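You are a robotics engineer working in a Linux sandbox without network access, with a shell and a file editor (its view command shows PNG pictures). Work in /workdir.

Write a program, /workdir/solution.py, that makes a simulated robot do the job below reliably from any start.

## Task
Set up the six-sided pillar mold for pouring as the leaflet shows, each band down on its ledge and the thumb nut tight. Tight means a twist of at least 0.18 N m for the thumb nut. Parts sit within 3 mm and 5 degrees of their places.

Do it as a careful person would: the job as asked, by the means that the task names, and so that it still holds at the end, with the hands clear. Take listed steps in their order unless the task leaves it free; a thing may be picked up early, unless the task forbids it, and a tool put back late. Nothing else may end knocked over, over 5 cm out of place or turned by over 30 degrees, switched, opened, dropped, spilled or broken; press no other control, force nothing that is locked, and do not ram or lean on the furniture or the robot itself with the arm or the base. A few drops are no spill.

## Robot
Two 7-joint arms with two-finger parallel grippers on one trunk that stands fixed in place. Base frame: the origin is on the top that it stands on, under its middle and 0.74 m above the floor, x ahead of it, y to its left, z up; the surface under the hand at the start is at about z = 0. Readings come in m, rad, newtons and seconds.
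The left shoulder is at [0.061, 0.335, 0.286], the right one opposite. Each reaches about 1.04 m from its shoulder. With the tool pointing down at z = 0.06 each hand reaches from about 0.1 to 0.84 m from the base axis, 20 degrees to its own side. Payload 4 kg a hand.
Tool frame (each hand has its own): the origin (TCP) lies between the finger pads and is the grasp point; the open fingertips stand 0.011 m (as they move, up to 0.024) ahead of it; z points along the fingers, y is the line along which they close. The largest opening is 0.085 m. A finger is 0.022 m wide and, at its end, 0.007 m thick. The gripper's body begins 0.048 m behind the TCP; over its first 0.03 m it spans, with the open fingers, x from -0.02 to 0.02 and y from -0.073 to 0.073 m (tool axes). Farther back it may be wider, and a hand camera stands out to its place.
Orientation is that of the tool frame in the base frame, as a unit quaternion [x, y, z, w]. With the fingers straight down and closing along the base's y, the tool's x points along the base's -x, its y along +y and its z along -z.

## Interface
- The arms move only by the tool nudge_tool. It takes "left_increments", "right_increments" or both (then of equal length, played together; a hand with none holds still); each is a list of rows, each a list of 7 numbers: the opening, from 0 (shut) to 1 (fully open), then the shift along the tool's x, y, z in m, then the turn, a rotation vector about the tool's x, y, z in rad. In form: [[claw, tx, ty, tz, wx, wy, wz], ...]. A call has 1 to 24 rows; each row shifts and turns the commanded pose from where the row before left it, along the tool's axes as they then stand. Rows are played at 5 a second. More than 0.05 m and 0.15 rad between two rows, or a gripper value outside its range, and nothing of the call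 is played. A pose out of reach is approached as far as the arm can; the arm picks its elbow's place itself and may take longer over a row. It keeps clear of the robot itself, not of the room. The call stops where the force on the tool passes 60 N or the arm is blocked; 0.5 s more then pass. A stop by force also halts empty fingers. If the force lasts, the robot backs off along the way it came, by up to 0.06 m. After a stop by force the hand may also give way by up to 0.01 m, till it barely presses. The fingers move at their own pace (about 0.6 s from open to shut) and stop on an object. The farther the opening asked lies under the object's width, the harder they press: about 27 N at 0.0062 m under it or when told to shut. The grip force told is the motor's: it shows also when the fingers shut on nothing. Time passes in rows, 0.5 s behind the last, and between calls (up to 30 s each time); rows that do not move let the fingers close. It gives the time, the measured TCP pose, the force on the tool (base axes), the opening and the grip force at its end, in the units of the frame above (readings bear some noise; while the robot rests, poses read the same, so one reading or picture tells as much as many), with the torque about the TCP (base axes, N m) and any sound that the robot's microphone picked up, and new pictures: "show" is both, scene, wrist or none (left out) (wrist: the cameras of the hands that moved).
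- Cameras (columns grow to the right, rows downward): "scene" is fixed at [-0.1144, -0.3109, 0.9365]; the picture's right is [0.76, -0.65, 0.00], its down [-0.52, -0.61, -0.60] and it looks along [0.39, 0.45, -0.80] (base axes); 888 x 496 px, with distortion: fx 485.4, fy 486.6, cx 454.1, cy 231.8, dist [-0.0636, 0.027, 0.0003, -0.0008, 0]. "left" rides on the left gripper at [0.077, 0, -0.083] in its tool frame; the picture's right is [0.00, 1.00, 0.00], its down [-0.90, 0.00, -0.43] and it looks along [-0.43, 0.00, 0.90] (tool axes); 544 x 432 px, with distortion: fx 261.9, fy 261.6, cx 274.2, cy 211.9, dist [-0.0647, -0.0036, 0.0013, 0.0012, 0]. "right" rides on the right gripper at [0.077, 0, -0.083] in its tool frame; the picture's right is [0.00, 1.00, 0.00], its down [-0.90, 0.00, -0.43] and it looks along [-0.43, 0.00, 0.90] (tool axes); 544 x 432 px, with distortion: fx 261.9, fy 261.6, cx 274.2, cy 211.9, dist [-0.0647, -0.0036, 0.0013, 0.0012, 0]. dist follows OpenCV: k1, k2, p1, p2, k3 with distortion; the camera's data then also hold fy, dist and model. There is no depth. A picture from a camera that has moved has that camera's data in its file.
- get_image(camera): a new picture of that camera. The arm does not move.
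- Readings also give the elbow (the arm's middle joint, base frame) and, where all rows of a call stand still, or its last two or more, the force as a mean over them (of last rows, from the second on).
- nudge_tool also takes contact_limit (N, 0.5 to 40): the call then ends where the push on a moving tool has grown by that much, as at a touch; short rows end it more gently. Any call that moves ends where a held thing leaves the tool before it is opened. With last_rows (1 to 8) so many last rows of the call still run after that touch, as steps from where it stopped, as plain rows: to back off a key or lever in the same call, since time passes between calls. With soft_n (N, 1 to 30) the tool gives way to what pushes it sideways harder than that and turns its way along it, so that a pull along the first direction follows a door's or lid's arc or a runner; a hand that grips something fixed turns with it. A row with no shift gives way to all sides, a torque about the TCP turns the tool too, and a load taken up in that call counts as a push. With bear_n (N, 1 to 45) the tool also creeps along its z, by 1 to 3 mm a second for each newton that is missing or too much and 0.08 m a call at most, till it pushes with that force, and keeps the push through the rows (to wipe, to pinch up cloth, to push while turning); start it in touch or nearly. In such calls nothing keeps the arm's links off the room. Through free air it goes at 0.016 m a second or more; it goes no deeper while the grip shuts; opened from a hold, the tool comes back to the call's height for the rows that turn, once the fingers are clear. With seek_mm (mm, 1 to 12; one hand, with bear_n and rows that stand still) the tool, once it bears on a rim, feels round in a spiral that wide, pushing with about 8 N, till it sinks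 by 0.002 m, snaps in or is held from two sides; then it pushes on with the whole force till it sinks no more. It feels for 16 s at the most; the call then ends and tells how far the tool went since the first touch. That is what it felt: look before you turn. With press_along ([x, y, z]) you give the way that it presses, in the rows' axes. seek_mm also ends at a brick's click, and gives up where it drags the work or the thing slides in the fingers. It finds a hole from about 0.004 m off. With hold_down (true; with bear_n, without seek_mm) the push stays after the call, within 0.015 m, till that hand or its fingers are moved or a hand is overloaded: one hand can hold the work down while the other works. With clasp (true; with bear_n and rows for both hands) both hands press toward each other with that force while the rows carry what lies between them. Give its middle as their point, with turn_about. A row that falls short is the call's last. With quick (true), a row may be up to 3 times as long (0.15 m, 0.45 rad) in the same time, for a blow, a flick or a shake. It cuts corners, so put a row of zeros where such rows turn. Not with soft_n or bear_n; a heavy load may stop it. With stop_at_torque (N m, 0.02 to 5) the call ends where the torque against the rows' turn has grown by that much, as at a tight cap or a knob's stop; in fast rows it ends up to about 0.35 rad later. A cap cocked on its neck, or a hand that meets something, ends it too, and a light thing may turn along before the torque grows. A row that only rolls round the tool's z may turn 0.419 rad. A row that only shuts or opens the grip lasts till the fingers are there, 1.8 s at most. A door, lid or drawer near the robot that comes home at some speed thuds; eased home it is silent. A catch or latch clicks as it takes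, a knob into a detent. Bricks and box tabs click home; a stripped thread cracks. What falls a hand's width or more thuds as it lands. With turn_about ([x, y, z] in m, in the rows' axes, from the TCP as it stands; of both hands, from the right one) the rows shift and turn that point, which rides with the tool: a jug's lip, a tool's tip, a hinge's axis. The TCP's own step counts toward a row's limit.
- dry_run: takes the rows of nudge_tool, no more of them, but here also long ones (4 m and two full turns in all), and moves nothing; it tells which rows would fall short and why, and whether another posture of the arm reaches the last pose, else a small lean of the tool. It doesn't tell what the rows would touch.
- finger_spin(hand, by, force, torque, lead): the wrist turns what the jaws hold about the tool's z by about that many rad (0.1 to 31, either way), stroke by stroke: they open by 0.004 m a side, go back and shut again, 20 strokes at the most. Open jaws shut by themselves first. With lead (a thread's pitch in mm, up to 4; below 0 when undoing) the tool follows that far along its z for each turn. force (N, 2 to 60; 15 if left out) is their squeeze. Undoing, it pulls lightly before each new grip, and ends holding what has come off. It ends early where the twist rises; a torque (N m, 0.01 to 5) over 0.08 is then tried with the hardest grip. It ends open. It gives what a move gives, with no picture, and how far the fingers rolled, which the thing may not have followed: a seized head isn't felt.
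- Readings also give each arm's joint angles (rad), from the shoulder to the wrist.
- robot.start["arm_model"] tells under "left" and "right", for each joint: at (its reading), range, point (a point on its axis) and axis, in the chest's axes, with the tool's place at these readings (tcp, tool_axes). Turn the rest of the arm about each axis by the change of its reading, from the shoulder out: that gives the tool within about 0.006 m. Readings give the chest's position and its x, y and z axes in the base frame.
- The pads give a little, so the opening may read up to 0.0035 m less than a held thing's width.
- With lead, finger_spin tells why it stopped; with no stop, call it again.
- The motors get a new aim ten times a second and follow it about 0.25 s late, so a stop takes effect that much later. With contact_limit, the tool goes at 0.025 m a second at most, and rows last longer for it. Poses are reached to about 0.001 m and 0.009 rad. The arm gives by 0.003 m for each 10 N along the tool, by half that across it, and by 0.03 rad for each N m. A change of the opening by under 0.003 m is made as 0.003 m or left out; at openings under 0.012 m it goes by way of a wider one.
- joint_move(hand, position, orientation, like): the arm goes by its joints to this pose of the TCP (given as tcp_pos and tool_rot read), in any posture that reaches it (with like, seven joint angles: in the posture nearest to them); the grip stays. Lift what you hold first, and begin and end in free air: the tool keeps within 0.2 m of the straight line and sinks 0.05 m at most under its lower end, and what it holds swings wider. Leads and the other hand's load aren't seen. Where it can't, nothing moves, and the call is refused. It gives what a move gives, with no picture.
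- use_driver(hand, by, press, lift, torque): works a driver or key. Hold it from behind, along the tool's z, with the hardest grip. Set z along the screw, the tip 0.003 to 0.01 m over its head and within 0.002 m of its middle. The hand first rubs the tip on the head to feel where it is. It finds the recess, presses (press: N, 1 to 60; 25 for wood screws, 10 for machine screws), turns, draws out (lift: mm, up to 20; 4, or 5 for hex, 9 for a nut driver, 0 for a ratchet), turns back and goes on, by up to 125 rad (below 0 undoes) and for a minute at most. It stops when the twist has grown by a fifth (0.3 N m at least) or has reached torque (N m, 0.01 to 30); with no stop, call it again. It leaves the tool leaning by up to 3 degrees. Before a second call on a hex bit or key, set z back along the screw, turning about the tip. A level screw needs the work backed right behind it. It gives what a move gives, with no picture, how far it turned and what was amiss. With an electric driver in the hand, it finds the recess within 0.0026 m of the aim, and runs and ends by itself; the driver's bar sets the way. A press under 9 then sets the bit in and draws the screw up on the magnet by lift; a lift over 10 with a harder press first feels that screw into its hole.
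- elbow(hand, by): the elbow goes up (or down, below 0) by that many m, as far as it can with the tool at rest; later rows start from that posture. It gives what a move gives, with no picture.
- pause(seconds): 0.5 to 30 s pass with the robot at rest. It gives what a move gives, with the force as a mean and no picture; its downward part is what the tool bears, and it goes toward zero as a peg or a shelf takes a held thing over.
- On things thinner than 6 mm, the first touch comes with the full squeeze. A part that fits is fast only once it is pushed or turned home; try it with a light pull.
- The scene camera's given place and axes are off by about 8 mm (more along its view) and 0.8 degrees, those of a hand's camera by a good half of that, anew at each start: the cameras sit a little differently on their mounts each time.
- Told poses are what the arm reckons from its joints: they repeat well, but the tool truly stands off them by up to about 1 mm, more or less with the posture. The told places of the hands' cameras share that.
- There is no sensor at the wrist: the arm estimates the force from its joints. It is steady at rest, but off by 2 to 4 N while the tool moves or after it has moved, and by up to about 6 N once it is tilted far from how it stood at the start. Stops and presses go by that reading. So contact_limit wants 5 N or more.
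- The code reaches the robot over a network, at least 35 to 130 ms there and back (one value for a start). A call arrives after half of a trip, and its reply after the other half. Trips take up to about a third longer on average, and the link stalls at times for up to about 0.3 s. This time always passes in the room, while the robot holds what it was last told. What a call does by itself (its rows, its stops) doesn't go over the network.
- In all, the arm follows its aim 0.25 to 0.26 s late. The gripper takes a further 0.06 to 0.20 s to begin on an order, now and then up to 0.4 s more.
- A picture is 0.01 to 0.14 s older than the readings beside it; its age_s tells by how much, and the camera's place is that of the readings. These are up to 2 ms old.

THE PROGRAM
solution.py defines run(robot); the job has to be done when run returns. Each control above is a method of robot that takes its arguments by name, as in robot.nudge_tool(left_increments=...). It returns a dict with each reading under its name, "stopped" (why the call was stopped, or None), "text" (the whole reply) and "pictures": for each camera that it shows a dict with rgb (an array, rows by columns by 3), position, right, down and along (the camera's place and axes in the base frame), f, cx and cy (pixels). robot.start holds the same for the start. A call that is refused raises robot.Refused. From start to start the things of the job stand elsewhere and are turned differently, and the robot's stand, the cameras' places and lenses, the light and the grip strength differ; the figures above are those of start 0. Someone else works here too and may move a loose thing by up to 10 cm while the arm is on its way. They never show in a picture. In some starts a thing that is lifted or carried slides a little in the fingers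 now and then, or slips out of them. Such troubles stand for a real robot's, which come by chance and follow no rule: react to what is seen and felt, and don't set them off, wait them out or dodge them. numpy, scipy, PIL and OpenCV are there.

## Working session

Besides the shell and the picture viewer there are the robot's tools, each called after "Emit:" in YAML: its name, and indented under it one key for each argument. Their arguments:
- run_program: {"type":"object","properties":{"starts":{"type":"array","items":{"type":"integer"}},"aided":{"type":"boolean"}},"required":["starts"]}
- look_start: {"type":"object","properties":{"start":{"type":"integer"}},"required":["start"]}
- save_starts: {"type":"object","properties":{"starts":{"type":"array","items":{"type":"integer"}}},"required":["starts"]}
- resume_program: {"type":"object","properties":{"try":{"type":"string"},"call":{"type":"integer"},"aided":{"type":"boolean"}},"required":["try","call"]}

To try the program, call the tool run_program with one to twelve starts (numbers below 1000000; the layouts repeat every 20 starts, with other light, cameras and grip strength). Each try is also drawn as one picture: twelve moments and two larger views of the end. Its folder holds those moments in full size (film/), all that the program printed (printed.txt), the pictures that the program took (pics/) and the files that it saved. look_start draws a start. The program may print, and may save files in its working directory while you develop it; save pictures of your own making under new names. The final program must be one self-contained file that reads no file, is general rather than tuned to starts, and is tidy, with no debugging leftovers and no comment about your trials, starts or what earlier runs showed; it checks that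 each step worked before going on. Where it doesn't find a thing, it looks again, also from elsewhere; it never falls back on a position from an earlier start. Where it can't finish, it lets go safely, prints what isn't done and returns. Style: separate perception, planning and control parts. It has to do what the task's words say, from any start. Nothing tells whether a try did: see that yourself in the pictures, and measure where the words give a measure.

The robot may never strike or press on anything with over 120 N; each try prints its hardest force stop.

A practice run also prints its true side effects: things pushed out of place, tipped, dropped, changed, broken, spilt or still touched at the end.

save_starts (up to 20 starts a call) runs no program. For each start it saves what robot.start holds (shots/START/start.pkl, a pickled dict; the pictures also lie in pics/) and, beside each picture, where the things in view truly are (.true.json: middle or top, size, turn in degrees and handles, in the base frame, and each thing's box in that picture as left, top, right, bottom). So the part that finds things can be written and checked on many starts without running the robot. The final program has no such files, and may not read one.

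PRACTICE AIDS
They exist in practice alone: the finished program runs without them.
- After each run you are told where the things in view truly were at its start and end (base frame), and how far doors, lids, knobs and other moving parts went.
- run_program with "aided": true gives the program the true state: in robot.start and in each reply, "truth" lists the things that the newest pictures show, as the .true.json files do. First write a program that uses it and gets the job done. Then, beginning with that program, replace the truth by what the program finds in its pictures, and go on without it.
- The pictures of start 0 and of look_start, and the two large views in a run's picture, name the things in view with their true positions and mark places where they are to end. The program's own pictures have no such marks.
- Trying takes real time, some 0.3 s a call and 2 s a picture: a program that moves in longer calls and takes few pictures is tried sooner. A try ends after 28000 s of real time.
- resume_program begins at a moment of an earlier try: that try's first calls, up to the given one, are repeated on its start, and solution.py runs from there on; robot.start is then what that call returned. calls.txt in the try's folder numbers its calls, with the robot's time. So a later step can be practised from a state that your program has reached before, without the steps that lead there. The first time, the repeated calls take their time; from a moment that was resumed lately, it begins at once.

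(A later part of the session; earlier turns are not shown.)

```bash
cd /workdir; cat src/50_control.py
```

```text
# ======================================================================================
# Control
# ======================================================================================

CLOSE_BESIDE = np.array([(0.0, 0.0)] + [(radius * np.cos(a), radius * np.sin(a))
                                        for radius in (0.001, 0.002) for a in np.array([0, 3, 1, 4, 2, 5]) * SIXTH])


class Setback(Exception):
    """A move did not work out. The job goes on from what the cameras then show."""


class Missed(Setback):
    """A hand does not get to a pose, though nothing has stopped it."""


class Hand:
    """Moves one arm and reads its sensors."""

    def __init__(self, robot, readings, arm, mount):
        self.robot, self.readings, self.arm, self.mount = robot, readings, arm, mount
        self.side = arm.side
        self.asked = OPEN   # the opening that the rows carry
        self.load = None

    def reading(self, name):
        return np.array(self.readings[f"{self.side}_{name}"])

    @property
    def pose(self):
        return pose(self.reading("tcp_pos"), Rotation.from_quat(self.reading("tool_rot")).as_rotvec())

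    @property
    def opening(self):
        return float(self.reading("opening"))

    @property
    def joints(self):
        return self.reading("joint angles")

    @property
    def twist(self):
        return -self.arm.outward * (self.joints[6] + self.joints[4] * np.cos(self.joints[5]))

    @property
    def load_height(self):
        return (self.pose @ self.load.T)[2, 3]

    def call(self, control, **arguments):
        try:
            reply = getattr(self.robot, control)(**arguments)
        except self.robot.Refused as refusal:
            raise Setback(f"{control} was refused: {refusal}")
        self.readings.update(reply)
        return reply

    def play(self, steps, **options):
        """Plays steps given in the tool's frame, up to a stop. Returns the last reply."""
        rows = [[self.asked / OPEN, *map(float, step[:3, 3]), *map(float, rotvec_of(step))] for step in steps]
        for first in range(0, len(rows), 24):
            reply = self.call("nudge_tool", **{f"{self.side}_increments": rows[first:first + 24]}, **options)
            if reply["stopped"]:
                break
        return reply

    def follow(self, poses, **options):
        """Goes through poses. Returns why it was stopped, if it was."""
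        return self.play([inverse(A) @ B for A, B in zip([self.pose] + poses, poses)], **options)["stopped"]

    def travel(self, poses):
        stopped = self.follow(poses)
        if stopped:
            raise Setback(f"the {self.side} hand was stopped: {stopped}")

    def settle(self, goal, within=0.3 * MM):
        """Goes straight to a pose close by and corrects what is left of the error."""
        for _ in range(4):
            distance, angle = gap(self.pose, goal)
            if distance + 0.08 * angle < within + 0.15 * MM:
                break
            self.travel(line(self.pose, goal, 0.025, 0.1))
        distance, angle = gap(self.pose, goal)
        if distance > within + 2 * MM or angle > 3 * DEG:
            raise Missed(f"the {self.side} hand did not get to its place")

    def feel(self, goal, force):
        """Goes straight towards a pose until something resists with a force."""
        for _ in range(4):
            before = self.pose
            stopped = self.follow(line(before, goal, 0.005, 0.05), contact_limit=force)
            if not stopped or gap(before, self.pose)[0] < 2.5 * MM or gap(self.pose, goal)[0] < 3.5 * MM:
                break

    def bear_down(self, force, circling=0.0):
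        """Presses straight down with a force, and meanwhile goes round a small level circle."""
        turns = np.linspace(0, 4 * np.pi, 13)
        path = [shift(circling * np.cos(a), circling * np.sin(a)) @ self.pose for a in turns] + [self.pose]
        self.follow(path, bear_n=force, press_along=[float(x) for x in -self.pose[2, :3]])

    def lift(self, height):
        if height > 0:
            self.follow(line(self.pose, raised(self.pose, height), 0.015))

    def grip(self, opening):
        self.asked = opening
        self.play([np.eye(4)] * 2)

    def raise_elbow(self):
        if norm(self.arm.elbow(self.pose) - self.reading("elbow")) > 0.1:
            self.call("elbow", hand=self.side, by=0.3)

    def take_posture(self, joints):
        T = self.arm.tool_at(joints)
        self.call("joint_move", hand=self.side, position=T[:3, 3].tolist(),
                  orientation=Rotation.from_matrix(T[:3, :3]).as_quat().tolist(), like=joints.tolist())

    def look(self):
        reply = self.play([np.eye(4)], show="wrist")
        return Picture(reply["pictures"][self.side], self.pose, self.mount, self.opening, self.load)

    def try_twist(self, angle):
        """Shuts the open fingers, rolls them and opens them again. Returns the torque that the opening relieves.

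        The reading's own error changes only while the arm moves, so it drops out of this difference.
        """
        opening = self.asked
        self.grip(0.0)
        self.play([turn(angle / 2)] * 2)
        loaded = self.reading("torque")[2]
        self.grip(opening)
        return loaded - self.reading("torque")[2]


class Crew:
    """Both hands, of which one works while the other waits out of the way, and their cameras."""

    def __init__(self, robot):
        self.scene, readings = Scene(), dict(robot.start)
        arms = [Arm(robot.start, side) for side in ("left", "right")]
        self.hands = {arm: Hand(robot, readings, arm, self.scene.mounts[arm.side]) for arm in arms}
        self.planner = Planner(arms, self.scene)
        self.hand = None
        self.surveys = 0

    @property
    def holder(self):
        return next((hand for hand in self.hands.values() if hand.load), None)

    def go(self, goal):
        """Takes the working hand to a pose by a free way."""
        hand = self.hand
        if not hand.load:
            self.untangle()
        other, = [each for each in self.hands.values() if each is not hand]
        blocks = self.planner.obstacles(hand.arm) + other.arm.blocks(other.pose, other.reading("elbow"))
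        route = plan_route(hand.arm, hand.pose, hand.twist, goal, max(hand.opening, hand.asked), blocks, hand.load)
        try:
            if route is None:
                raise Missed(f"the {hand.side} hand has no free way")
            hand.travel(route)
            hand.raise_elbow()
            hand.settle(goal, 3 * MM)
        except Setback:
            self.planner.shunned.append((hand.arm, goal))
            raise

    def back_off(self):
        """Draws the working hand straight up, clear of all parts."""
        hand = self.hand
        if hand:
            if not hand.load and hand.opening < STRADDLE:
                hand.grip(STRADDLE)
            hand.lift(HEADROOM - lowest_point(hand.pose, hand.opening, hand.load))
            if not hand.load:
                hand.asked = OPEN

    def untangle(self):
        """If the working hand's wrist has turned over, takes the arm back to an easy posture."""
        hand = self.hand
        if hand and abs(hand.joints[4]) > 2.0:
            hand.lift(0.33 - hand.pose[2, 3])
            postures, poses = hand.arm.way_to_ease(hand.joints)
            whole = [*map(hand.arm.tool_at, postures), *poses]
            if hand_clearance(hand.arm, whole, OPEN, self.planner.obstacles(hand.arm), hand.load).min() > 0.02:
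                with suppress(Setback):
                    for joints in postures:
                        hand.take_posture(joints)
                    hand.travel(line(hand.pose, poses[0]) + poses[1:])

    def park(self):
        if self.hand:
            self.go(self.hand.arm.rest)
            self.hand = None

    def use(self, arm):
        if self.hand is not self.hands[arm]:
            self.park()
        self.hand = self.hands[arm]
        return self.hand

    def get_ready(self):
        for hand in self.hands.values():
            hand.lift(0.35 - hand.pose[2, 3])
        for hand in sorted(self.hands.values(), key=lambda hand: -abs(hand.pose[1, 3])):
            self.use(hand.arm)
        self.park()

    def look_from(self, arm, poses):
        """Pictures from those of the poses that the hand gets to."""
        pictures = []
        for T in poses:
            hand = self.use(arm)
            try:
                self.go(raised(T, lowest_point(T, OPEN) - lowest_point(T, OPEN, hand.load)))
                pictures.append(hand.look())
            except Missed as setback:
                print(f"Leaving out a view: {setback}.")
        return pictures

    def look_at(self, point, height, count):
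        """Pictures of a point from different sides, by the working hand or else by the other."""
        arms = sorted(self.hands, key=lambda arm: self.hands[arm] is not self.hand)
        views = {arm: self.planner.views(arm, point, height, count, tool_angles(self.hands[arm].pose)[0])
                 for arm in arms}
        arm = max(arms, key=lambda arm: len(views[arm]))
        return self.look_from(arm, views[arm])

    def look_round(self):
        """Pictures of the whole table, each time from other places."""
        self.surveys += 1
        return [picture for arm in self.hands for picture in self.look_from(arm, survey_poses(arm, self.surveys - 1))]


class Job(Crew):
    """The steps of the leaflet, each checked before the next begins."""

    MOVES, SURVEYS = 30, 4  # allowed for each step
    TWIST_ASKED = 0.30      # N m
    TWIST_NEEDED = 0.25     # the task's 0.18 and twice the scatter of a reading

    def __init__(self, robot):
        super().__init__(robot)
        self.placed = None      # the seat of a part that was left on the mold but is not yet checked
        self.lost_at = None     # where a part was last seen
        self.regrip = False     # whether the held part has to be set down and taken anew
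        self.pushes = 0         # how often the band that was last taken has been pushed on the mold
        self.twist = 0.0        # the last that the nut was measured to take

    def run(self):
        try:
            self.get_ready()
            self.build()
        except Setback as setback:
            print(f"Giving up: {setback}.")
        finally:
            self.withdraw()
        left = ORDER[len(self.scene.built):]
        print("Not done: " + ", ".join(kind.name for kind in left) if left else "The mold is set up.")

    def build(self):
        moves, surveys = Counter(), Counter()
        while len(self.scene.built) < len(ORDER):
            step, surveys_before = len(self.scene.built), self.surveys
            if moves[step] >= self.MOVES or surveys[step] > self.SURVEYS:
                raise Setback(f"the {ORDER[step].name} could not be built in")
            try:
                self.next_move(ORDER[step])
            except Setback as setback:
                print(f"Setback: {setback}.")
                self.back_off()
                self.untangle()
            moves[step] += 1
            surveys[step] += self.surveys - surveys_before

    def next_move(self, kind):
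        """Makes the one move that brings a step forward from the state that it is in."""
        if not self.scene.foot:
            self.survey()
        elif self.holder:
            self.deliver(kind)
        elif self.placed is not None:
            self.inspect(kind)
        elif self.lost_at is not None:
            self.search()
        elif self.scene.loose_of(kind):
            self.take(kind)
        else:
            self.survey()

    def withdraw(self):
        """Puts down what is still held and takes the hands away."""
        for _ in range(4):
            try:
                if self.holder:
                    self.use(self.holder.arm)
                    self.set_down(None)
                return self.park()
            except Setback:
                self.back_off()

    # ---- Finding things ----

    @property
    def missing(self):
        """The kinds of the parts whose places are not known."""
        kinds = Counter(ORDER[len(self.scene.built) + bool(self.holder or self.placed is not None):])
        return list((kinds - Counter(thing.kind for thing in self.scene.loose)).elements())

    def survey(self):
        """Looks over the whole table for the leaflet, the foot and the parts that are still loose."""
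        scene = self.scene
        pictures = self.look_round()
        if not pictures:
            raise Setback("the hands do not get over the table")
        if not scene.leaflet:
            scene.find_leaflet(pictures)
        scene.find_foot(pictures)
        if not scene.foot:
            raise Setback("the foot is not to be seen")
        if scene.calibrated:
            scene.drop_strays(pictures, scene.TABLE)
        else:
            for arm in reversed(self.hands):
                pictures += self.look_from(arm, self.planner.views(arm, scene.foot.middle, 0.2, 3, 0.0))
            scene.calibrate(pictures)
            scene.find_standing(pictures, self.missing)
            scene.adjust(pictures, [scene.foot] + [thing for thing in scene.loose if thing.kind is not HALF])
        self.gather(pictures, scene.TABLE)

    def lose(self, point, message):
        self.lost_at = point
        raise Setback(message)

    def lose_track(self, thing, how):
        """Stops trusting the place of a loose part."""
        self.scene.loose.remove(thing)
        self.lose(thing.middle, f"the {thing.kind.name} {how}")

    def search(self):
        """Looks for what is lost: in the mold, and round the place where it was last seen."""
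        kind, pictures = ORDER[len(self.scene.built)], self.look_at_mold()
        self.check_halves(pictures)
        thing = kind in self.missing and self.scene.find_fallen_in(pictures, kind)
        if thing:
            self.take_note(thing)
        point, self.lost_at = self.lost_at * (1, 1, 0), None
        pictures = self.look_at(point, 0.28, 4) if self.missing else []
        if pictures:
            self.scene.drop_strays(pictures, nearby(point, 0.18))
            self.gather(pictures, nearby(point, 0.25))

    def gather(self, pictures, area):
        """Looks from close by at whatever may be a missing part in pictures of an area."""
        for kind in self.missing:
            seen = self.scene.find_fallen(pictures, kind, area)[:3]
            thing = next(filter(None, map(self.look_closely, seen)), None)
            if thing:
                self.take_note(thing)

    def look_closely(self, seen):
        """The part as it truly lies where it seemed to be, or None."""
        with self.scene.supposing([], [seen]):
            pictures = self.look_at(seen.middle, seen.middle[2] + 0.05 + 0.9 * seen.kind.solid.size, 3)
        if not pictures:
            return None
        return next(iter(self.scene.find_fallen(pictures, seen.kind, nearby(seen.middle, 0.09))), None)

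    def take_note(self, thing):
        """Counts a part that was found as loose, unless it has fallen into its own place on the mold."""
        kind, scene = thing.kind, self.scene
        if kind is ORDER[len(scene.built)] and self.placed is None and not self.holder:
            for seat in self.planner.seats(kind):
                error = inverse(scene.foot.T @ seat) @ thing.T
                turned = wrap(yaw_of(error), kind.period) if kind.period else 0.0
                if (norm(error[:2, 3]) < 0.004 and lean_of(error) < 8 * DEG and abs(turned) < 8 * DEG
                        and (self.is_seated(kind, error) or kind in (SEAL, NUT) or self.may_push(kind))):
                    self.placed = seat
                    return
        scene.loose.append(thing)

    def look_at_mold(self):
        pictures = self.look_at(apply(self.scene.foot.T, (0, 0, 0.07)), 0.19, 2)
        self.track_foot(pictures)
        return pictures

    def track_foot(self, pictures):
        if not self.scene.track(pictures, self.scene.foot):
            self.scene.forget_foot()
            raise Setback("the foot is not where it was")

    def check_halves(self, pictures=None):
        """Until both bands hold them, makes sure that no half has been knocked or pulled out of the mold."""
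        scene, kinds = self.scene, [part.kind for part in self.scene.built]
        if HALF in kinds and NARROW_BAND not in kinds and not scene.check_halves(pictures or self.look_at_mold()):
            self.lose(scene.foot.middle, "a half has come out of the mold")

    # ---- Taking a part ----

    def hover_over(self, kind):
        """Brings a hand over a loose part of this kind, or over one in its way. Returns the grasp and a picture."""
        scene = self.scene
        for _ in range(4):
            things = scene.loose_of(kind)
            grasp = self.planner.next_grasp(things)
            if not grasp:
                self.lose_track(things[0], "is out of the hands' reach")
            hand, planned = self.use(grasp.arm), grasp.pick
            self.go(grasp.overlook)
            picture = hand.look()
            if not scene.look_for([picture], grasp.thing):
                self.lose_track(grasp.thing, "is not where it was")
            scene.check_round(picture, grasp.thing)
            if np.all(np.less(gap(planned, grasp.pick), (0.008, 8 * DEG))) and self.planner.approach(grasp) < np.inf:
                return grasp, picture
        self.lose_track(grasp.thing, "does not stay in its place")

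    def take(self, wanted):
        grasp, overview = self.hover_over(wanted)
        hand, thing, kind, scene = self.hand, grasp.thing, grasp.thing.kind, self.scene
        hand.grip(grasp.opening)
        self.go(grasp.near)
        picture = hand.look()
        if not scene.track([picture], thing):
            raise Setback(f"the {kind.name} does not show between the fingers")
        scene.track([picture, overview], thing)
        hand.settle(grasp.near)
        hand.feel(grasp.pick, 10)
        if hand.pose[2, 3] > grasp.pick[2, 3] + 2.5 * MM:
            self.planner.shunned.append((hand.arm, grasp.pick))
            raise Setback(f"the fingers met something above the {kind.name}")
        hand.settle(grasp.pick, 0.6 * MM)
        x, _, z = (inverse(hand.pose) @ grasp.pick)[:3, 3]
        hold = grasp.load.hold
        hand.grip(hold.grip_opening)
        if not hold.least_opening < hand.opening < hold.width + 0.004:
            self.planner.shunned.append((hand.arm, grasp.pick))
            hand.grip(grasp.opening)
            self.lose_track(thing, "is not between the fingers as it should be")
        scene.loose.remove(thing)
        hand.load = Thing(kind, shift(x, 0, z) @ grasp.load.T, hold, thing)
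        self.regrip, self.pushes = within(thing.middle, nearby(scene.foot.middle, 0.04)), 0
        hand.lift(HEADROOM - hand.load_height if self.regrip else 0.03)
        self.check_load()

    def check_load(self):
        """Looks how the part sits in the working hand. Returns the picture, and whether the part shows in it."""
        hand, load = self.hand, self.hand.load
        picture = hand.look()
        if hand.opening <= load.hold.least_opening:
            hand.load = None
            self.lose(apply(hand.pose, load.middle), f"the {load.kind.name} is not in the hand")
        return picture, self.scene.track_load(picture, load)

    def let_go(self):
        """Opens the fingers and draws them up clear."""
        hand, load = self.hand, self.hand.load
        thing, hand.load = Thing(load.kind, hand.pose @ load.T), None
        hand.grip(load.hold.let_go_opening)
        top = max(each.top for each in [thing] + self.scene.mold if norm((each.middle - thing.middle)[:2]) < 0.04)
        hand.follow(line(hand.pose, drawn_out(hand.pose, hand.opening, top + 0.015), 0.015))
        hand.asked = OPEN

    def set_down(self, spot):
        """Leaves the held part on the table in this pose, or else in any. Returns it as it should lie."""
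        hand, load = self.hand, self.hand.load
        spot = self.planner.any_spot(hand.arm, load)[1] if spot is None else spot
        if spot is None:
            raise Setback(f"there is no place for the {load.kind.name}")
        try:
            self.go(raised(tool_at_rest(load, spot), 0.03))
            self.check_load()
            goal = tool_at_rest(load, spot)
            hand.settle(raised(goal, 0.008), 0.6 * MM)
            hand.feel(raised(goal, -0.003), 8)
            if hand.pose[2, 3] > goal[2, 3] + 0.006:
                raise Setback(f"the {load.kind.name} met something above the table")
        except Setback:
            self.planner.shunned.append((hand.arm, tool_at_rest(load, spot)))
            raise
        self.let_go()
        return Thing(load.kind, spot)

    def put_aside(self, spot):
        """Sets the held part down, and looks how it has come to rest."""
        meant = self.set_down(spot)
        thing = self.look_closely(meant)
        if not thing:
            self.lose(meant.middle, f"the {meant.kind.name} is not where it was set down")
        self.scene.loose.append(thing)
        self.check_halves()

    # ---- Putting a part in ----

    def deliver(self, kind):
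        """Puts the held part in, or sets it down if it was only in the way or cannot go in as it is held."""
        hand = self.use(self.holder.arm)
        if hand.opening <= hand.load.hold.least_opening:
            self.check_load()
        if hand.load.kind is not kind:
            return self.put_aside(None)
        _, seat = self.planner.seat_for(hand.arm, hand.load)
        if seat is None or self.regrip:
            return self.put_aside(self.planner.spot_for(hand.arm, hand.load)[1])
        self.put_in(seat)
        self.placed = seat
        if kind is NUT:
            self.tighten()
        self.let_go()
        if kind is SEAL:
            self.press_seal()

    def tool_for(self, seat, height, aside=(0.0, 0.0)):
        """The tool pose that has the held part over its seat, with its underside at a height."""
        load = self.hand.load
        return self.scene.foot.T @ seat @ shift(*aside, height - load.kind.seat) @ inverse(load.T)

    def aim(self):
        """Measures the held part and the foot in one picture."""
        picture, seen = self.check_load()
        if not seen:
            self.regrip = True
            raise Setback(f"the {self.hand.load.kind.name} does not show between the fingers")
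        self.track_foot([picture])

    def put_in(self, seat):
        """Lowers the held part to where it is let go. If it meets a rim, it tries close beside."""
        hand, kind = self.hand, self.hand.load.kind
        outward = np.array([0.0, 0.004 if kind is HALF else 0.0])   # a half passes the seal's top at a distance
        self.go(self.tool_for(seat, self.planner.over_mold(kind), outward))
        self.aim()
        hand.settle(self.tool_for(seat, self.planner.over_mold(kind), outward), 0.8 * MM)
        for aside in CLOSE_BESIDE:
            hand.feel(self.tool_for(seat, kind.entry + 0.007, outward), 10)
            self.aim()
            hand.settle(self.tool_for(seat, kind.entry + 0.005, outward + aside))
            if kind is HALF:
                hand.feel(self.tool_for(seat, 0.0355, outward + aside), 10)
                if hand.load_height < 0.038:
                    hand.feel(self.tool_for(seat, 0.0345, 0.15 * outward + aside), 10)
            if kind is not HALF or hand.load_height < 0.038:
                hand.feel(self.tool_for(seat, kind.release - 0.002, 0.08 * outward + aside), kind.push)
            if hand.load_height < kind.release + kind.slack:
                return
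            hand.lift(kind.entry + 0.007 - hand.load_height)
        self.regrip = True
        raise Setback(f"the {kind.name} does not go in")

    def press_seal(self):
        """Slides the seal down the pin: with level fingertips at first, then leaning past the pin's top."""
        home = SEAL.seat + 0.024
        for tilts, top, end in (((0.0,), 0.168, 0.105), ((-30 * DEG, 30 * DEG), 0.112, home)):
            arm, R = self.planner.push_on_seal(tilts, (top, end))
            if not arm:
                raise Setback("there is no way to push the seal")
            hand = self.use(arm)
            self.go(raised(self.planner.fingers_on_pin(R, 0.168), 0.02))
            self.scene.track([hand.look()], self.scene.foot)
            hand.grip(STRADDLE)
            hand.settle(self.planner.fingers_on_pin(R, 0.172))
            goal = self.planner.fingers_on_pin(R, end)
            for force, circling in ((25, 0.0012), (32, 0.0018), (40, 0.0022), (45, 0.0022), (45, 0.0015)):
                if end > home or hand.pose[2, 3] > goal[2, 3] + 0.015:
                    hand.follow(line(hand.pose, raised(goal, -0.003), 0.004), contact_limit=25)
                if end == home and hand.pose[2, 3] < goal[2, 3] + 0.015:
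                    hand.bear_down(force, circling)
                if hand.pose[2, 3] < goal[2, 3] + (0.002 if end == home else 0.006):
                    break
            hand.lift(0.012)
            hand.travel(line(hand.pose, self.planner.fingers_on_pin(R, 0.18), 0.02))
            hand.asked = OPEN

    def may_push(self, kind):
        return kind in (WIDE_BAND, NARROW_BAND) and self.pushes < 3

    def push_band(self, kind, seat, rise):
        """Takes hold of a band that has stuck so far over its ledge, and pushes it down."""
        self.pushes += 1
        grasp = self.planner.grasp_to_push(Thing(kind, self.scene.foot.T @ seat))
        if not grasp:
            raise Setback(f"there is no way to push the {kind.name}")
        hand, above = self.use(grasp.arm), drawn_out(grasp.pick, OPEN, HEADROOM)
        hand.asked = grasp.opening
        self.go(above)
        hand.settle(above)
        hand.feel(raised(grasp.pick, rise), 10)
        hand.grip(0.0)
        hand.feel(grasp.pick, 15)
        hand.bear_down(12 + 6 * self.pushes, 0.0005)
        hand.grip(grasp.opening)
        self.back_off()

    def tighten(self):
        """Runs the nut between the fingers down, and measures the twist that it then takes."""
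        hand, self.twist = self.hand, 0.0
        for _ in range(6):
            if hand.call("finger_spin", hand=hand.side, by=31, force=15, torque=self.TWIST_ASKED, lead=0.8)["stopped"]:
                break
        hand.grip(NUT.holds[0].let_go_opening)
        hand.play([turn(-0.12)] * 8)
        for _ in range(8):  # the pads take the knurl better at some angles than at others
            self.twist = max(self.twist, hand.try_twist(0.12))
            if self.twist >= self.TWIST_NEEDED:
                break
        print(f"Twist on the nut: {self.twist:.2f} N m.")

    def tighten_anew(self, nut):
        """Takes hold of the nut where it sits on the pin, and tightens it."""
        grasp = self.planner.grasp_to_turn(nut)
        if not grasp:
            raise Setback("there is no way to reach the thumb nut")
        hand = self.use(grasp.arm)
        self.go(grasp.near)
        hand.grip(grasp.opening)
        hand.feel(grasp.pick, 10)
        self.tighten()
        hand.grip(grasp.opening)
        self.back_off()

    @staticmethod
    def is_seated(kind, error):
        """Whether a part that stands off its seat by this pose is in its place."""
        return lean_of(error) < 4 * DEG and error[2, 3] < kind.tolerance

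    def inspect(self, kind):
        """Checks by sight that the part left on the mold sits in its place, and counts it as built in."""
        scene, seat, pictures = self.scene, self.placed, self.look_at_mold()
        part = scene.find_on_mold(pictures, kind, seat)
        if not part:
            self.placed = None
            self.lose(scene.foot.middle, f"the {kind.name} does not show on the mold")
        error = inverse(scene.foot.T @ seat) @ part.T
        doubtful = (kind is NUT and self.twist < self.TWIST_NEEDED
                    or self.may_push(kind) and not self.pushes and error[2, 3] > 1.5 * MM)
        if self.is_seated(kind, error) and not doubtful:
            self.placed = None
            scene.built.append(Thing(kind, seat @ shift(*error[:2, 3]) @ turn(yaw_of(error))))
            self.check_halves(pictures)
        elif kind is NUT and lean_of(error) < 4 * DEG:
            self.tighten_anew(part)
        elif kind is SEAL:
            self.press_seal()
        elif self.may_push(kind):
            self.push_band(kind, seat, error[2, 3])
        else:
            self.placed = None
            self.lose(scene.foot.middle, f"the {kind.name} is not seated")


def run(robot):
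    Job(robot).run()
```

```bash
cd /workdir; cat src/35_scene.py
```

```text
def nearby(point, radius):
    return point[:2] - radius, point[:2] + radius


def within(point, area):
    return np.all((area[0] < point[:2]) & (point[:2] < area[1]))


def is_among(thing, others):
    return any(other.kind is thing.kind and norm(other.middle - thing.middle) < 0.009 for other in others)


def tries_for(kind):
    """How many places have to be tried for a kind: a half shows little from above."""
    return 16 if kind is HALF else 6


class Scene:
    """What is known of the table: the leaflet, the foot, the parts built into it and the loose ones."""

    TABLE = ((-0.08, -0.62), (0.96, 0.62))

    def __init__(self):
        self.mounts = {"left": Mount(), "right": Mount()}
        self.calibrated = False
        self.leaflet = self.foot = None
        self.foot_yaw = 0.0
        self.built = []     # their poses are in the foot's frame
        self.loose = []

    @property
    def mold(self):
        return [self.foot] + [Thing(part.kind, self.foot.T @ part.T) for part in self.built] if self.foot else []

    @property
    def screens(self):
        return [self.leaflet] if self.leaflet else []

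    @property
    def things(self):
        return self.screens + self.mold + self.loose

    @property
    def pin_tip(self):
        """In the foot's frame."""
        return apply(self.built[0].T, (0, 0, 0.128))

    def loose_of(self, kind):
        return [thing for thing in self.loose if thing.kind is kind]

    @contextmanager
    def supposing(self, gone, added):
        """For a while, some loose parts are taken to be gone and others to be there."""
        loose, self.loose = self.loose, [thing for thing in self.loose if thing not in gone] + added
        try:
            yield
        finally:
            self.loose = loose

    def others(self, thing):
        """Whatever is near enough to hide some of a thing."""
        return [other for other in self.things if other is not thing
                and (other is self.leaflet or norm(other.middle - thing.middle) < 0.17)]

    def fit(self, pictures, thing, span):
        """Fits a thing on the table to the pictures, moving it by up to span (mm). Returns its sightings."""
        others = self.others(thing)
        size = norm(np.ptp(thing.kind.solid.triangles, axis=(0, 1))[:2])
        freedom = Freedom(thing, (span, span, 0, 0, 0, 10), shift(*thing.middle))
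        step = max(1.0, span / 6)
        counts = (round(span / step),) * 2 + (0, 0, 0, 4)
        freedom.sweep(sight(pictures, thing, others), (step, step, 0, 0, 0, step * 2 * MM / size / DEG), counts)
        sightings = sight(pictures, thing, others)
        refine(sightings, [freedom])
        return sightings

    def likeness(self, pictures, thing):
        """How well the colour at a thing's place fits it, from 0 to 1."""
        others = self.others(thing)
        tints = [tint for tint in (picture.tint(thing, others) for picture in pictures) if tint is not None]
        if not tints:
            return 0.0
        leeway = 0.08 + 0.45 * norm(thing.kind.tints[0][:2])
        off = (np.median(tints, axis=0) - thing.kind.tints) / (leeway, leeway, 0.7)
        return 1 / (1 + (norm(off).min() / 1.3) ** 4)

    def weigh(self, pictures, thing, span):
        """Fits a thing, and tells how well its outline and its colour show: enough from 1 on."""
        sightings = self.fit(pictures, thing, span)
        return agreement(sightings) / thing.clarity * self.likeness([s.picture for s in sightings], thing)

    def overlaps(self, thing):
        points = apply(thing.T, thing.kind.solid.sample(0.01)[0])
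        return any(norm((other.middle - thing.middle)[:2]) < 0.026
                   or any(np.mean(block.distance(points) < -3 * MM) > 0.1 for block in other.blocks)
                   for other in self.others(thing))

    def best_of(self, pictures, kind, places, span=4.0, least=1.0):
        """The thing at the place where the pictures show it best, or None."""
        def rated(poses):
            things = [thing for thing in (Thing(kind, T) for T in poses) if not self.overlaps(thing)]
            return [(-self.weigh(pictures, thing, span) * (not self.overlaps(thing)), thing) for thing in things]

        options = sorted(rated(places), key=cost_of)
        options += rated(thing.T @ turn(yaw) for _, thing in options[:2] for yaw in kind.mistakes)
        return min(options + [(-least, None)], key=cost_of)[1]

    def find_leaflet(self, pictures):
        places = TopView(pictures, self.TABLE, 0.008).places_of_leaflet(3)
        self.leaflet = self.best_of(pictures, LEAFLET, places, 24)

    def forget_foot(self):
        if self.foot:
            self.foot_yaw, self.foot = yaw_of(self.foot.T), None

    def find_foot(self, pictures):
        """Finds the foot anew; what is built into it keeps about the turn that it had."""
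        self.forget_foot()
        for T in TopView(pictures, self.TABLE, 0.005, self.screens).places_of(FOOT, np.eye(4), 3):
            clearest = sorted(pictures, key=lambda picture: -Sighting(picture, Thing(FOOT, T)).weights.sum())
            for picture in clearest[:4]:
                self.foot = self.foot or self.best_of([picture], FOOT, [T], 12)
        if self.foot:
            self.foot.T = self.foot.T @ turn(SIXTH * round((self.foot_yaw - yaw_of(self.foot.T)) / SIXTH))

    def calibrate(self, pictures):
        """Finds how the cameras sit on the hands, from how the foot and the parts show in many pictures."""
        usable = []
        for picture in pictures:
            seen = Thing(FOOT, self.foot.T)
            sightings = sight([picture], seen, self.screens)
            Freedom(seen, np.ones(6)).sweep(sightings, (1.5, 1.5, 0, 0, 0, 2), (13, 13, 0, 0, 0, 1))
            if agreement(sightings) > FOOT.clarity:
                picture.T = shift(*self.foot.T[:3, 3] - seen.T[:3, 3]) @ picture.T
                usable.append(picture)
        self.adjust(usable, [self.foot], (3, 3, 2.5, 2))
        self.adjust(usable, [self.foot])
        self.calibrated = True

    def adjust(self, pictures, things, radii=(2, 1.5, 1.5)):
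        """Fits things, the cameras' mounts and the pictures' poses all together."""
        freedoms = [Freedom(thing, (20, 20, 0, 0, 0, 10)) for thing in things] + [wobble(p) for p in pictures]
        freedoms += [Freedom(mount, (4, 4, 6, 0.5, 0.5, 0.5), CAMERA_MOUNT, CAMERA_MOUNT)
                     for mount in self.mounts.values()]
        refine([s for thing in things for s in sight(pictures, thing, self.others(thing))], freedoms, radii)

    def find_standing(self, pictures, kinds):
        """Adds a loose part of each kind that stands upright on the table, the clearest kinds first."""
        view = TopView(pictures, self.TABLE, 0.002, self.screens)
        for kind in sorted(kinds, key=lambda kind: -kind.clarity):
            thing = self.best_of(pictures, kind, view.places_of(kind, np.eye(4), tries_for(kind)))
            self.loose += [thing] if thing else []

    def lean(self, pictures, thing):
        """Fits a part that may lean on something in any way. Returns its sightings."""
        others, random = self.others(thing), np.random.default_rng(0)
        for width, scale in ((3.0, 1.0), (3.0, 0.8), (2.0, 0.6), (1.2, 0.3), (0.6, 0.15)):
            sightings = sight([picture.blurred(width) for picture in pictures], thing, others)
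            for pivot in [*apply(thing.T, random.choice(thing.kind.solid.corners, 2)), thing.middle]:
                freedom = Freedom(thing, scale * np.array([4, 4, 4, 9, 9, 6]), shift(*pivot))
                freedom.climb(sightings, random.normal(size=(250, 6)) * random.uniform(0.1, 1, (250, 6)))
        if thing.kind.reversible and thing.T[2, 2] < 0:
            thing.T = thing.T @ pose(2 * thing.kind.solid.middle, (np.pi, 0, 0))
        sightings = sight(pictures, thing, others)
        refine(sightings, [Freedom(thing, (2, 2, 2, 3, 3, 3), shift(*thing.middle))])
        return sightings

    def places_of_fallen(self, pictures, kind, area):
        """Where a fallen part may have come to rest: on the table, on the foot, or on the mold's axis."""
        view = TopView(pictures, area, max(0.002, kind.solid.size / 45), self.screens)
        upright, *lying = kind.rests
        places = view.places_of(kind, upright, tries_for(kind))
        places += [T for rest in lying for T in view.places_of(kind, rest, 3)]
        places += [T for prop in kind.props for T in view.places_of(kind, prop, 1)]
        if within(self.foot.middle, area):
            places += [T for height in (0.013, 0.028) for T in view.places_of(kind, shift(z=height), 2)]
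            places += [self.foot.T @ shift(z=height) for height in np.arange(0.017, kind.entry + 0.003, 0.0125)]
        return places

    def find_fallen(self, pictures, kind, area):
        """What may be a part of this kind that stands, lies or leans in any way, the likeliest first."""
        pictures = [picture.without(self.things) for picture in pictures]

        def rated(T, leaning=False):
            thing = Thing(kind, T)
            sightings = self.lean(pictures, thing) if leaning else self.fit(pictures, thing, 4)
            likeness = self.likeness(pictures, thing)
            blur = 0.1 + np.mean([picture.unexplained(thing, self.others(thing)) for picture in pictures])
            return -evidence(sightings) * likeness / blur / (1 + 0.15 * leaning), thing, agreement(sightings) * likeness

        options = sorted(map(rated, self.places_of_fallen(pictures, kind, area)), key=cost_of)
        options += [rated(shift(*thing.middle) @ turn(np.pi) @ shift(*-thing.middle) @ thing.T)
                    for _, thing, _ in options[:2]]
        options += [rated(thing.T, leaning=True) for _, thing, _ in sorted(options, key=cost_of)[:6]]
        options += [rated(thing.T @ turn(yaw), leaning=lean_of(thing.T) > DEG)
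                    for _, thing, _ in sorted(options, key=cost_of)[:1] for yaw in kind.mistakes]
        found = []
        for _, thing, merit in sorted(options, key=cost_of):
            if merit > FAINT and all(norm(thing.middle - other.middle) > 0.05 for other in found):
                found.append(thing)
        return found

    def drop_strays(self, pictures, area):
        """Takes the loose parts in an area that no longer show at their places off the list."""
        self.loose = [thing for thing in self.loose
                      if not within(thing.middle, area) or self.still_there(pictures, thing, 1.0)]

    def track(self, pictures, thing):
        """Updates the pose of a thing whose outline still shows at its place. Returns whether it does."""
        before = thing.T
        options = [(-1.15 * thing.clarity, before)]
        for yaw in (0.0, *thing.kind.mistakes):
            thing.T = before @ turn(yaw)
            merit = agreement(self.fit(pictures, thing, 6))
            options.append((-merit + 0.05 * bool(yaw), thing.T))
        thing.T = min(options, key=cost_of)[1]
        return thing.T is not before

    def still_there(self, pictures, thing, margin):
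        """Whether a thing's outline shows at its place, by a margin over the least that would do."""
        before = thing.T
        merit = agreement(self.fit(pictures, thing, 3))
        thing.T = before
        return merit >= margin * thing.clarity

    def look_for(self, pictures, thing):
        """Updates the pose of a loose part that shows at its place, or clearly near it. Returns whether it does."""
        if not self.still_there(pictures, thing, 1.5):
            with self.supposing([thing], []):
                bare = [picture.without(self.things) for picture in pictures]
                view = TopView(bare, nearby(thing.middle, 0.16), 0.002, self.screens)
                rest = shift(*-(thing.middle if quarter_turns(thing.T) else thing.T[:3, 3])[:2]) @ thing.T
                moved = self.best_of(bare, thing.kind, view.places_of(thing.kind, rest, tries_for(thing.kind)),
                                     least=1.25)
            if moved:
                thing.T = moved.T
                return True
        return self.track(pictures, thing)

    def check_round(self, picture, thing):
        """Follows the loose parts near a thing that are no longer where they were."""
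        for other in self.loose:
            if other is not thing and norm(other.middle - thing.middle) < 0.25:
                if not self.still_there([picture], other, 1.0):
                    self.look_for([picture], other)

    def track_load(self, picture, load):
        """Updates how a part sits between the fingers, if it still shows there."""
        before, pivot = load.T, shift(z=fingertip(load.hold.width) - PAD_DEPTH)
        refine(sight([picture], load), [Freedom(load, (2, 0.5, 1, 0.7, 4, 1.5), pivot)])
        for _ in range(3):
            steady, merit = load.T, agreement(sight([picture], load))
            freedom = Freedom(load, np.ones(6), pivot)
            freedom.sweep(sight([picture], load), (1, 0, 1.5, 0, 1.5, 0), (6, 0, 8, 0, 12, 0))
            freedom.sweep(sight([picture], load), (0.3, 0.3, 0.5, 0, 0.4, 0), (2, 2, 2, 0, 2, 0))
            refine(sight([picture], load), [Freedom(load, (4, 0.5, 6, 0.7, 6, 3), pivot)], (2.5,) * 3 + (1.5,) * 4)
            if agreement(sight([picture], load)) < merit + 0.045 + 0.005 * gap(steady, load.T)[1] / DEG:
                load.T = steady
                break
        if agreement(sight([picture], load)) < 0.8 * load.kind.clarity:
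            load.T = before
        return load.T is not before

    def halves_in_foot(self, pictures):
        """None, one or both halves, whichever accounts best for the mold's edges; in doubt, those built in."""
        mold, options = self.mold, []
        for sixths in [()] + [(k,) for k in range(6)] + [(k, k + 3) for k in range(3)]:
            halves = [Thing(HALF, self.foot.T @ shift(z=HALF.seat) @ turn(k * SIXTH)) for k in sixths]
            parts = [part for part in mold if part.kind is not HALF] + halves
            merit = 50 * sum(is_among(half, mold) for half in halves)
            for half in halves:
                sightings, freedom = sight(pictures, half, parts + self.screens), Freedom(half, np.full(6, 2), half.T)
                freedom.sweep(sightings, (0, 0, 1.5, 1, 1, 0), (0, 0, 2, 5, 1, 0))
                refine(sightings, [freedom])
            merit += sum(evidence(sight(pictures, part, parts + self.screens)) for part in parts)
            options.append((-merit, halves))
        return min(options, key=cost_of)[1]

    def check_halves(self, pictures):
        """Whether the halves that were built in still show. If not, they and all later parts count no longer."""
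        seen = self.halves_in_foot(pictures)
        gone = [part for part, thing in zip(self.built, self.mold[1:])
                if part.kind is HALF and not is_among(thing, seen)]
        if gone:
            self.built = [part for part in self.built if part.kind in (PIN, SEAL, HALF) and part not in gone]
        return not gone

    def find_on_mold(self, pictures, kind, seat):
        """A part on the mold's axis, at its seat or above it, as the pictures show it best; or None."""
        others, options = self.others(self.foot) + [self.foot], []
        for rise in np.arange(0, kind.entry - kind.seat + 0.005, 0.008):
            part = Thing(kind, self.foot.T @ shift(z=rise) @ seat)
            freedom = Freedom(part, (1, 1, 5, 2, 2, 4), shift(*part.T[:3, 3]))
            freedom.sweep(sight(pictures, part, others), (0, 0, 1, 0, 0, 3), (0, 0, 4, 0, 0, 2))
            refine(sight(pictures, part, others), [freedom])
            options.append((-agreement(sight(pictures, part, others)), part))
        cost, part = min(options, key=cost_of)
        return part if -cost > CLEAR or -cost * self.likeness(pictures, part) > FAINT else None

    def find_fallen_in(self, pictures, kind):
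        """A part that shows in the mold and is not yet known to be there, or None."""
        if kind is HALF:
            return next((half for half in self.halves_in_foot(pictures) if not is_among(half, self.things)), None)
        return self.find_on_mold(pictures, kind, shift(z=kind.seat))
```

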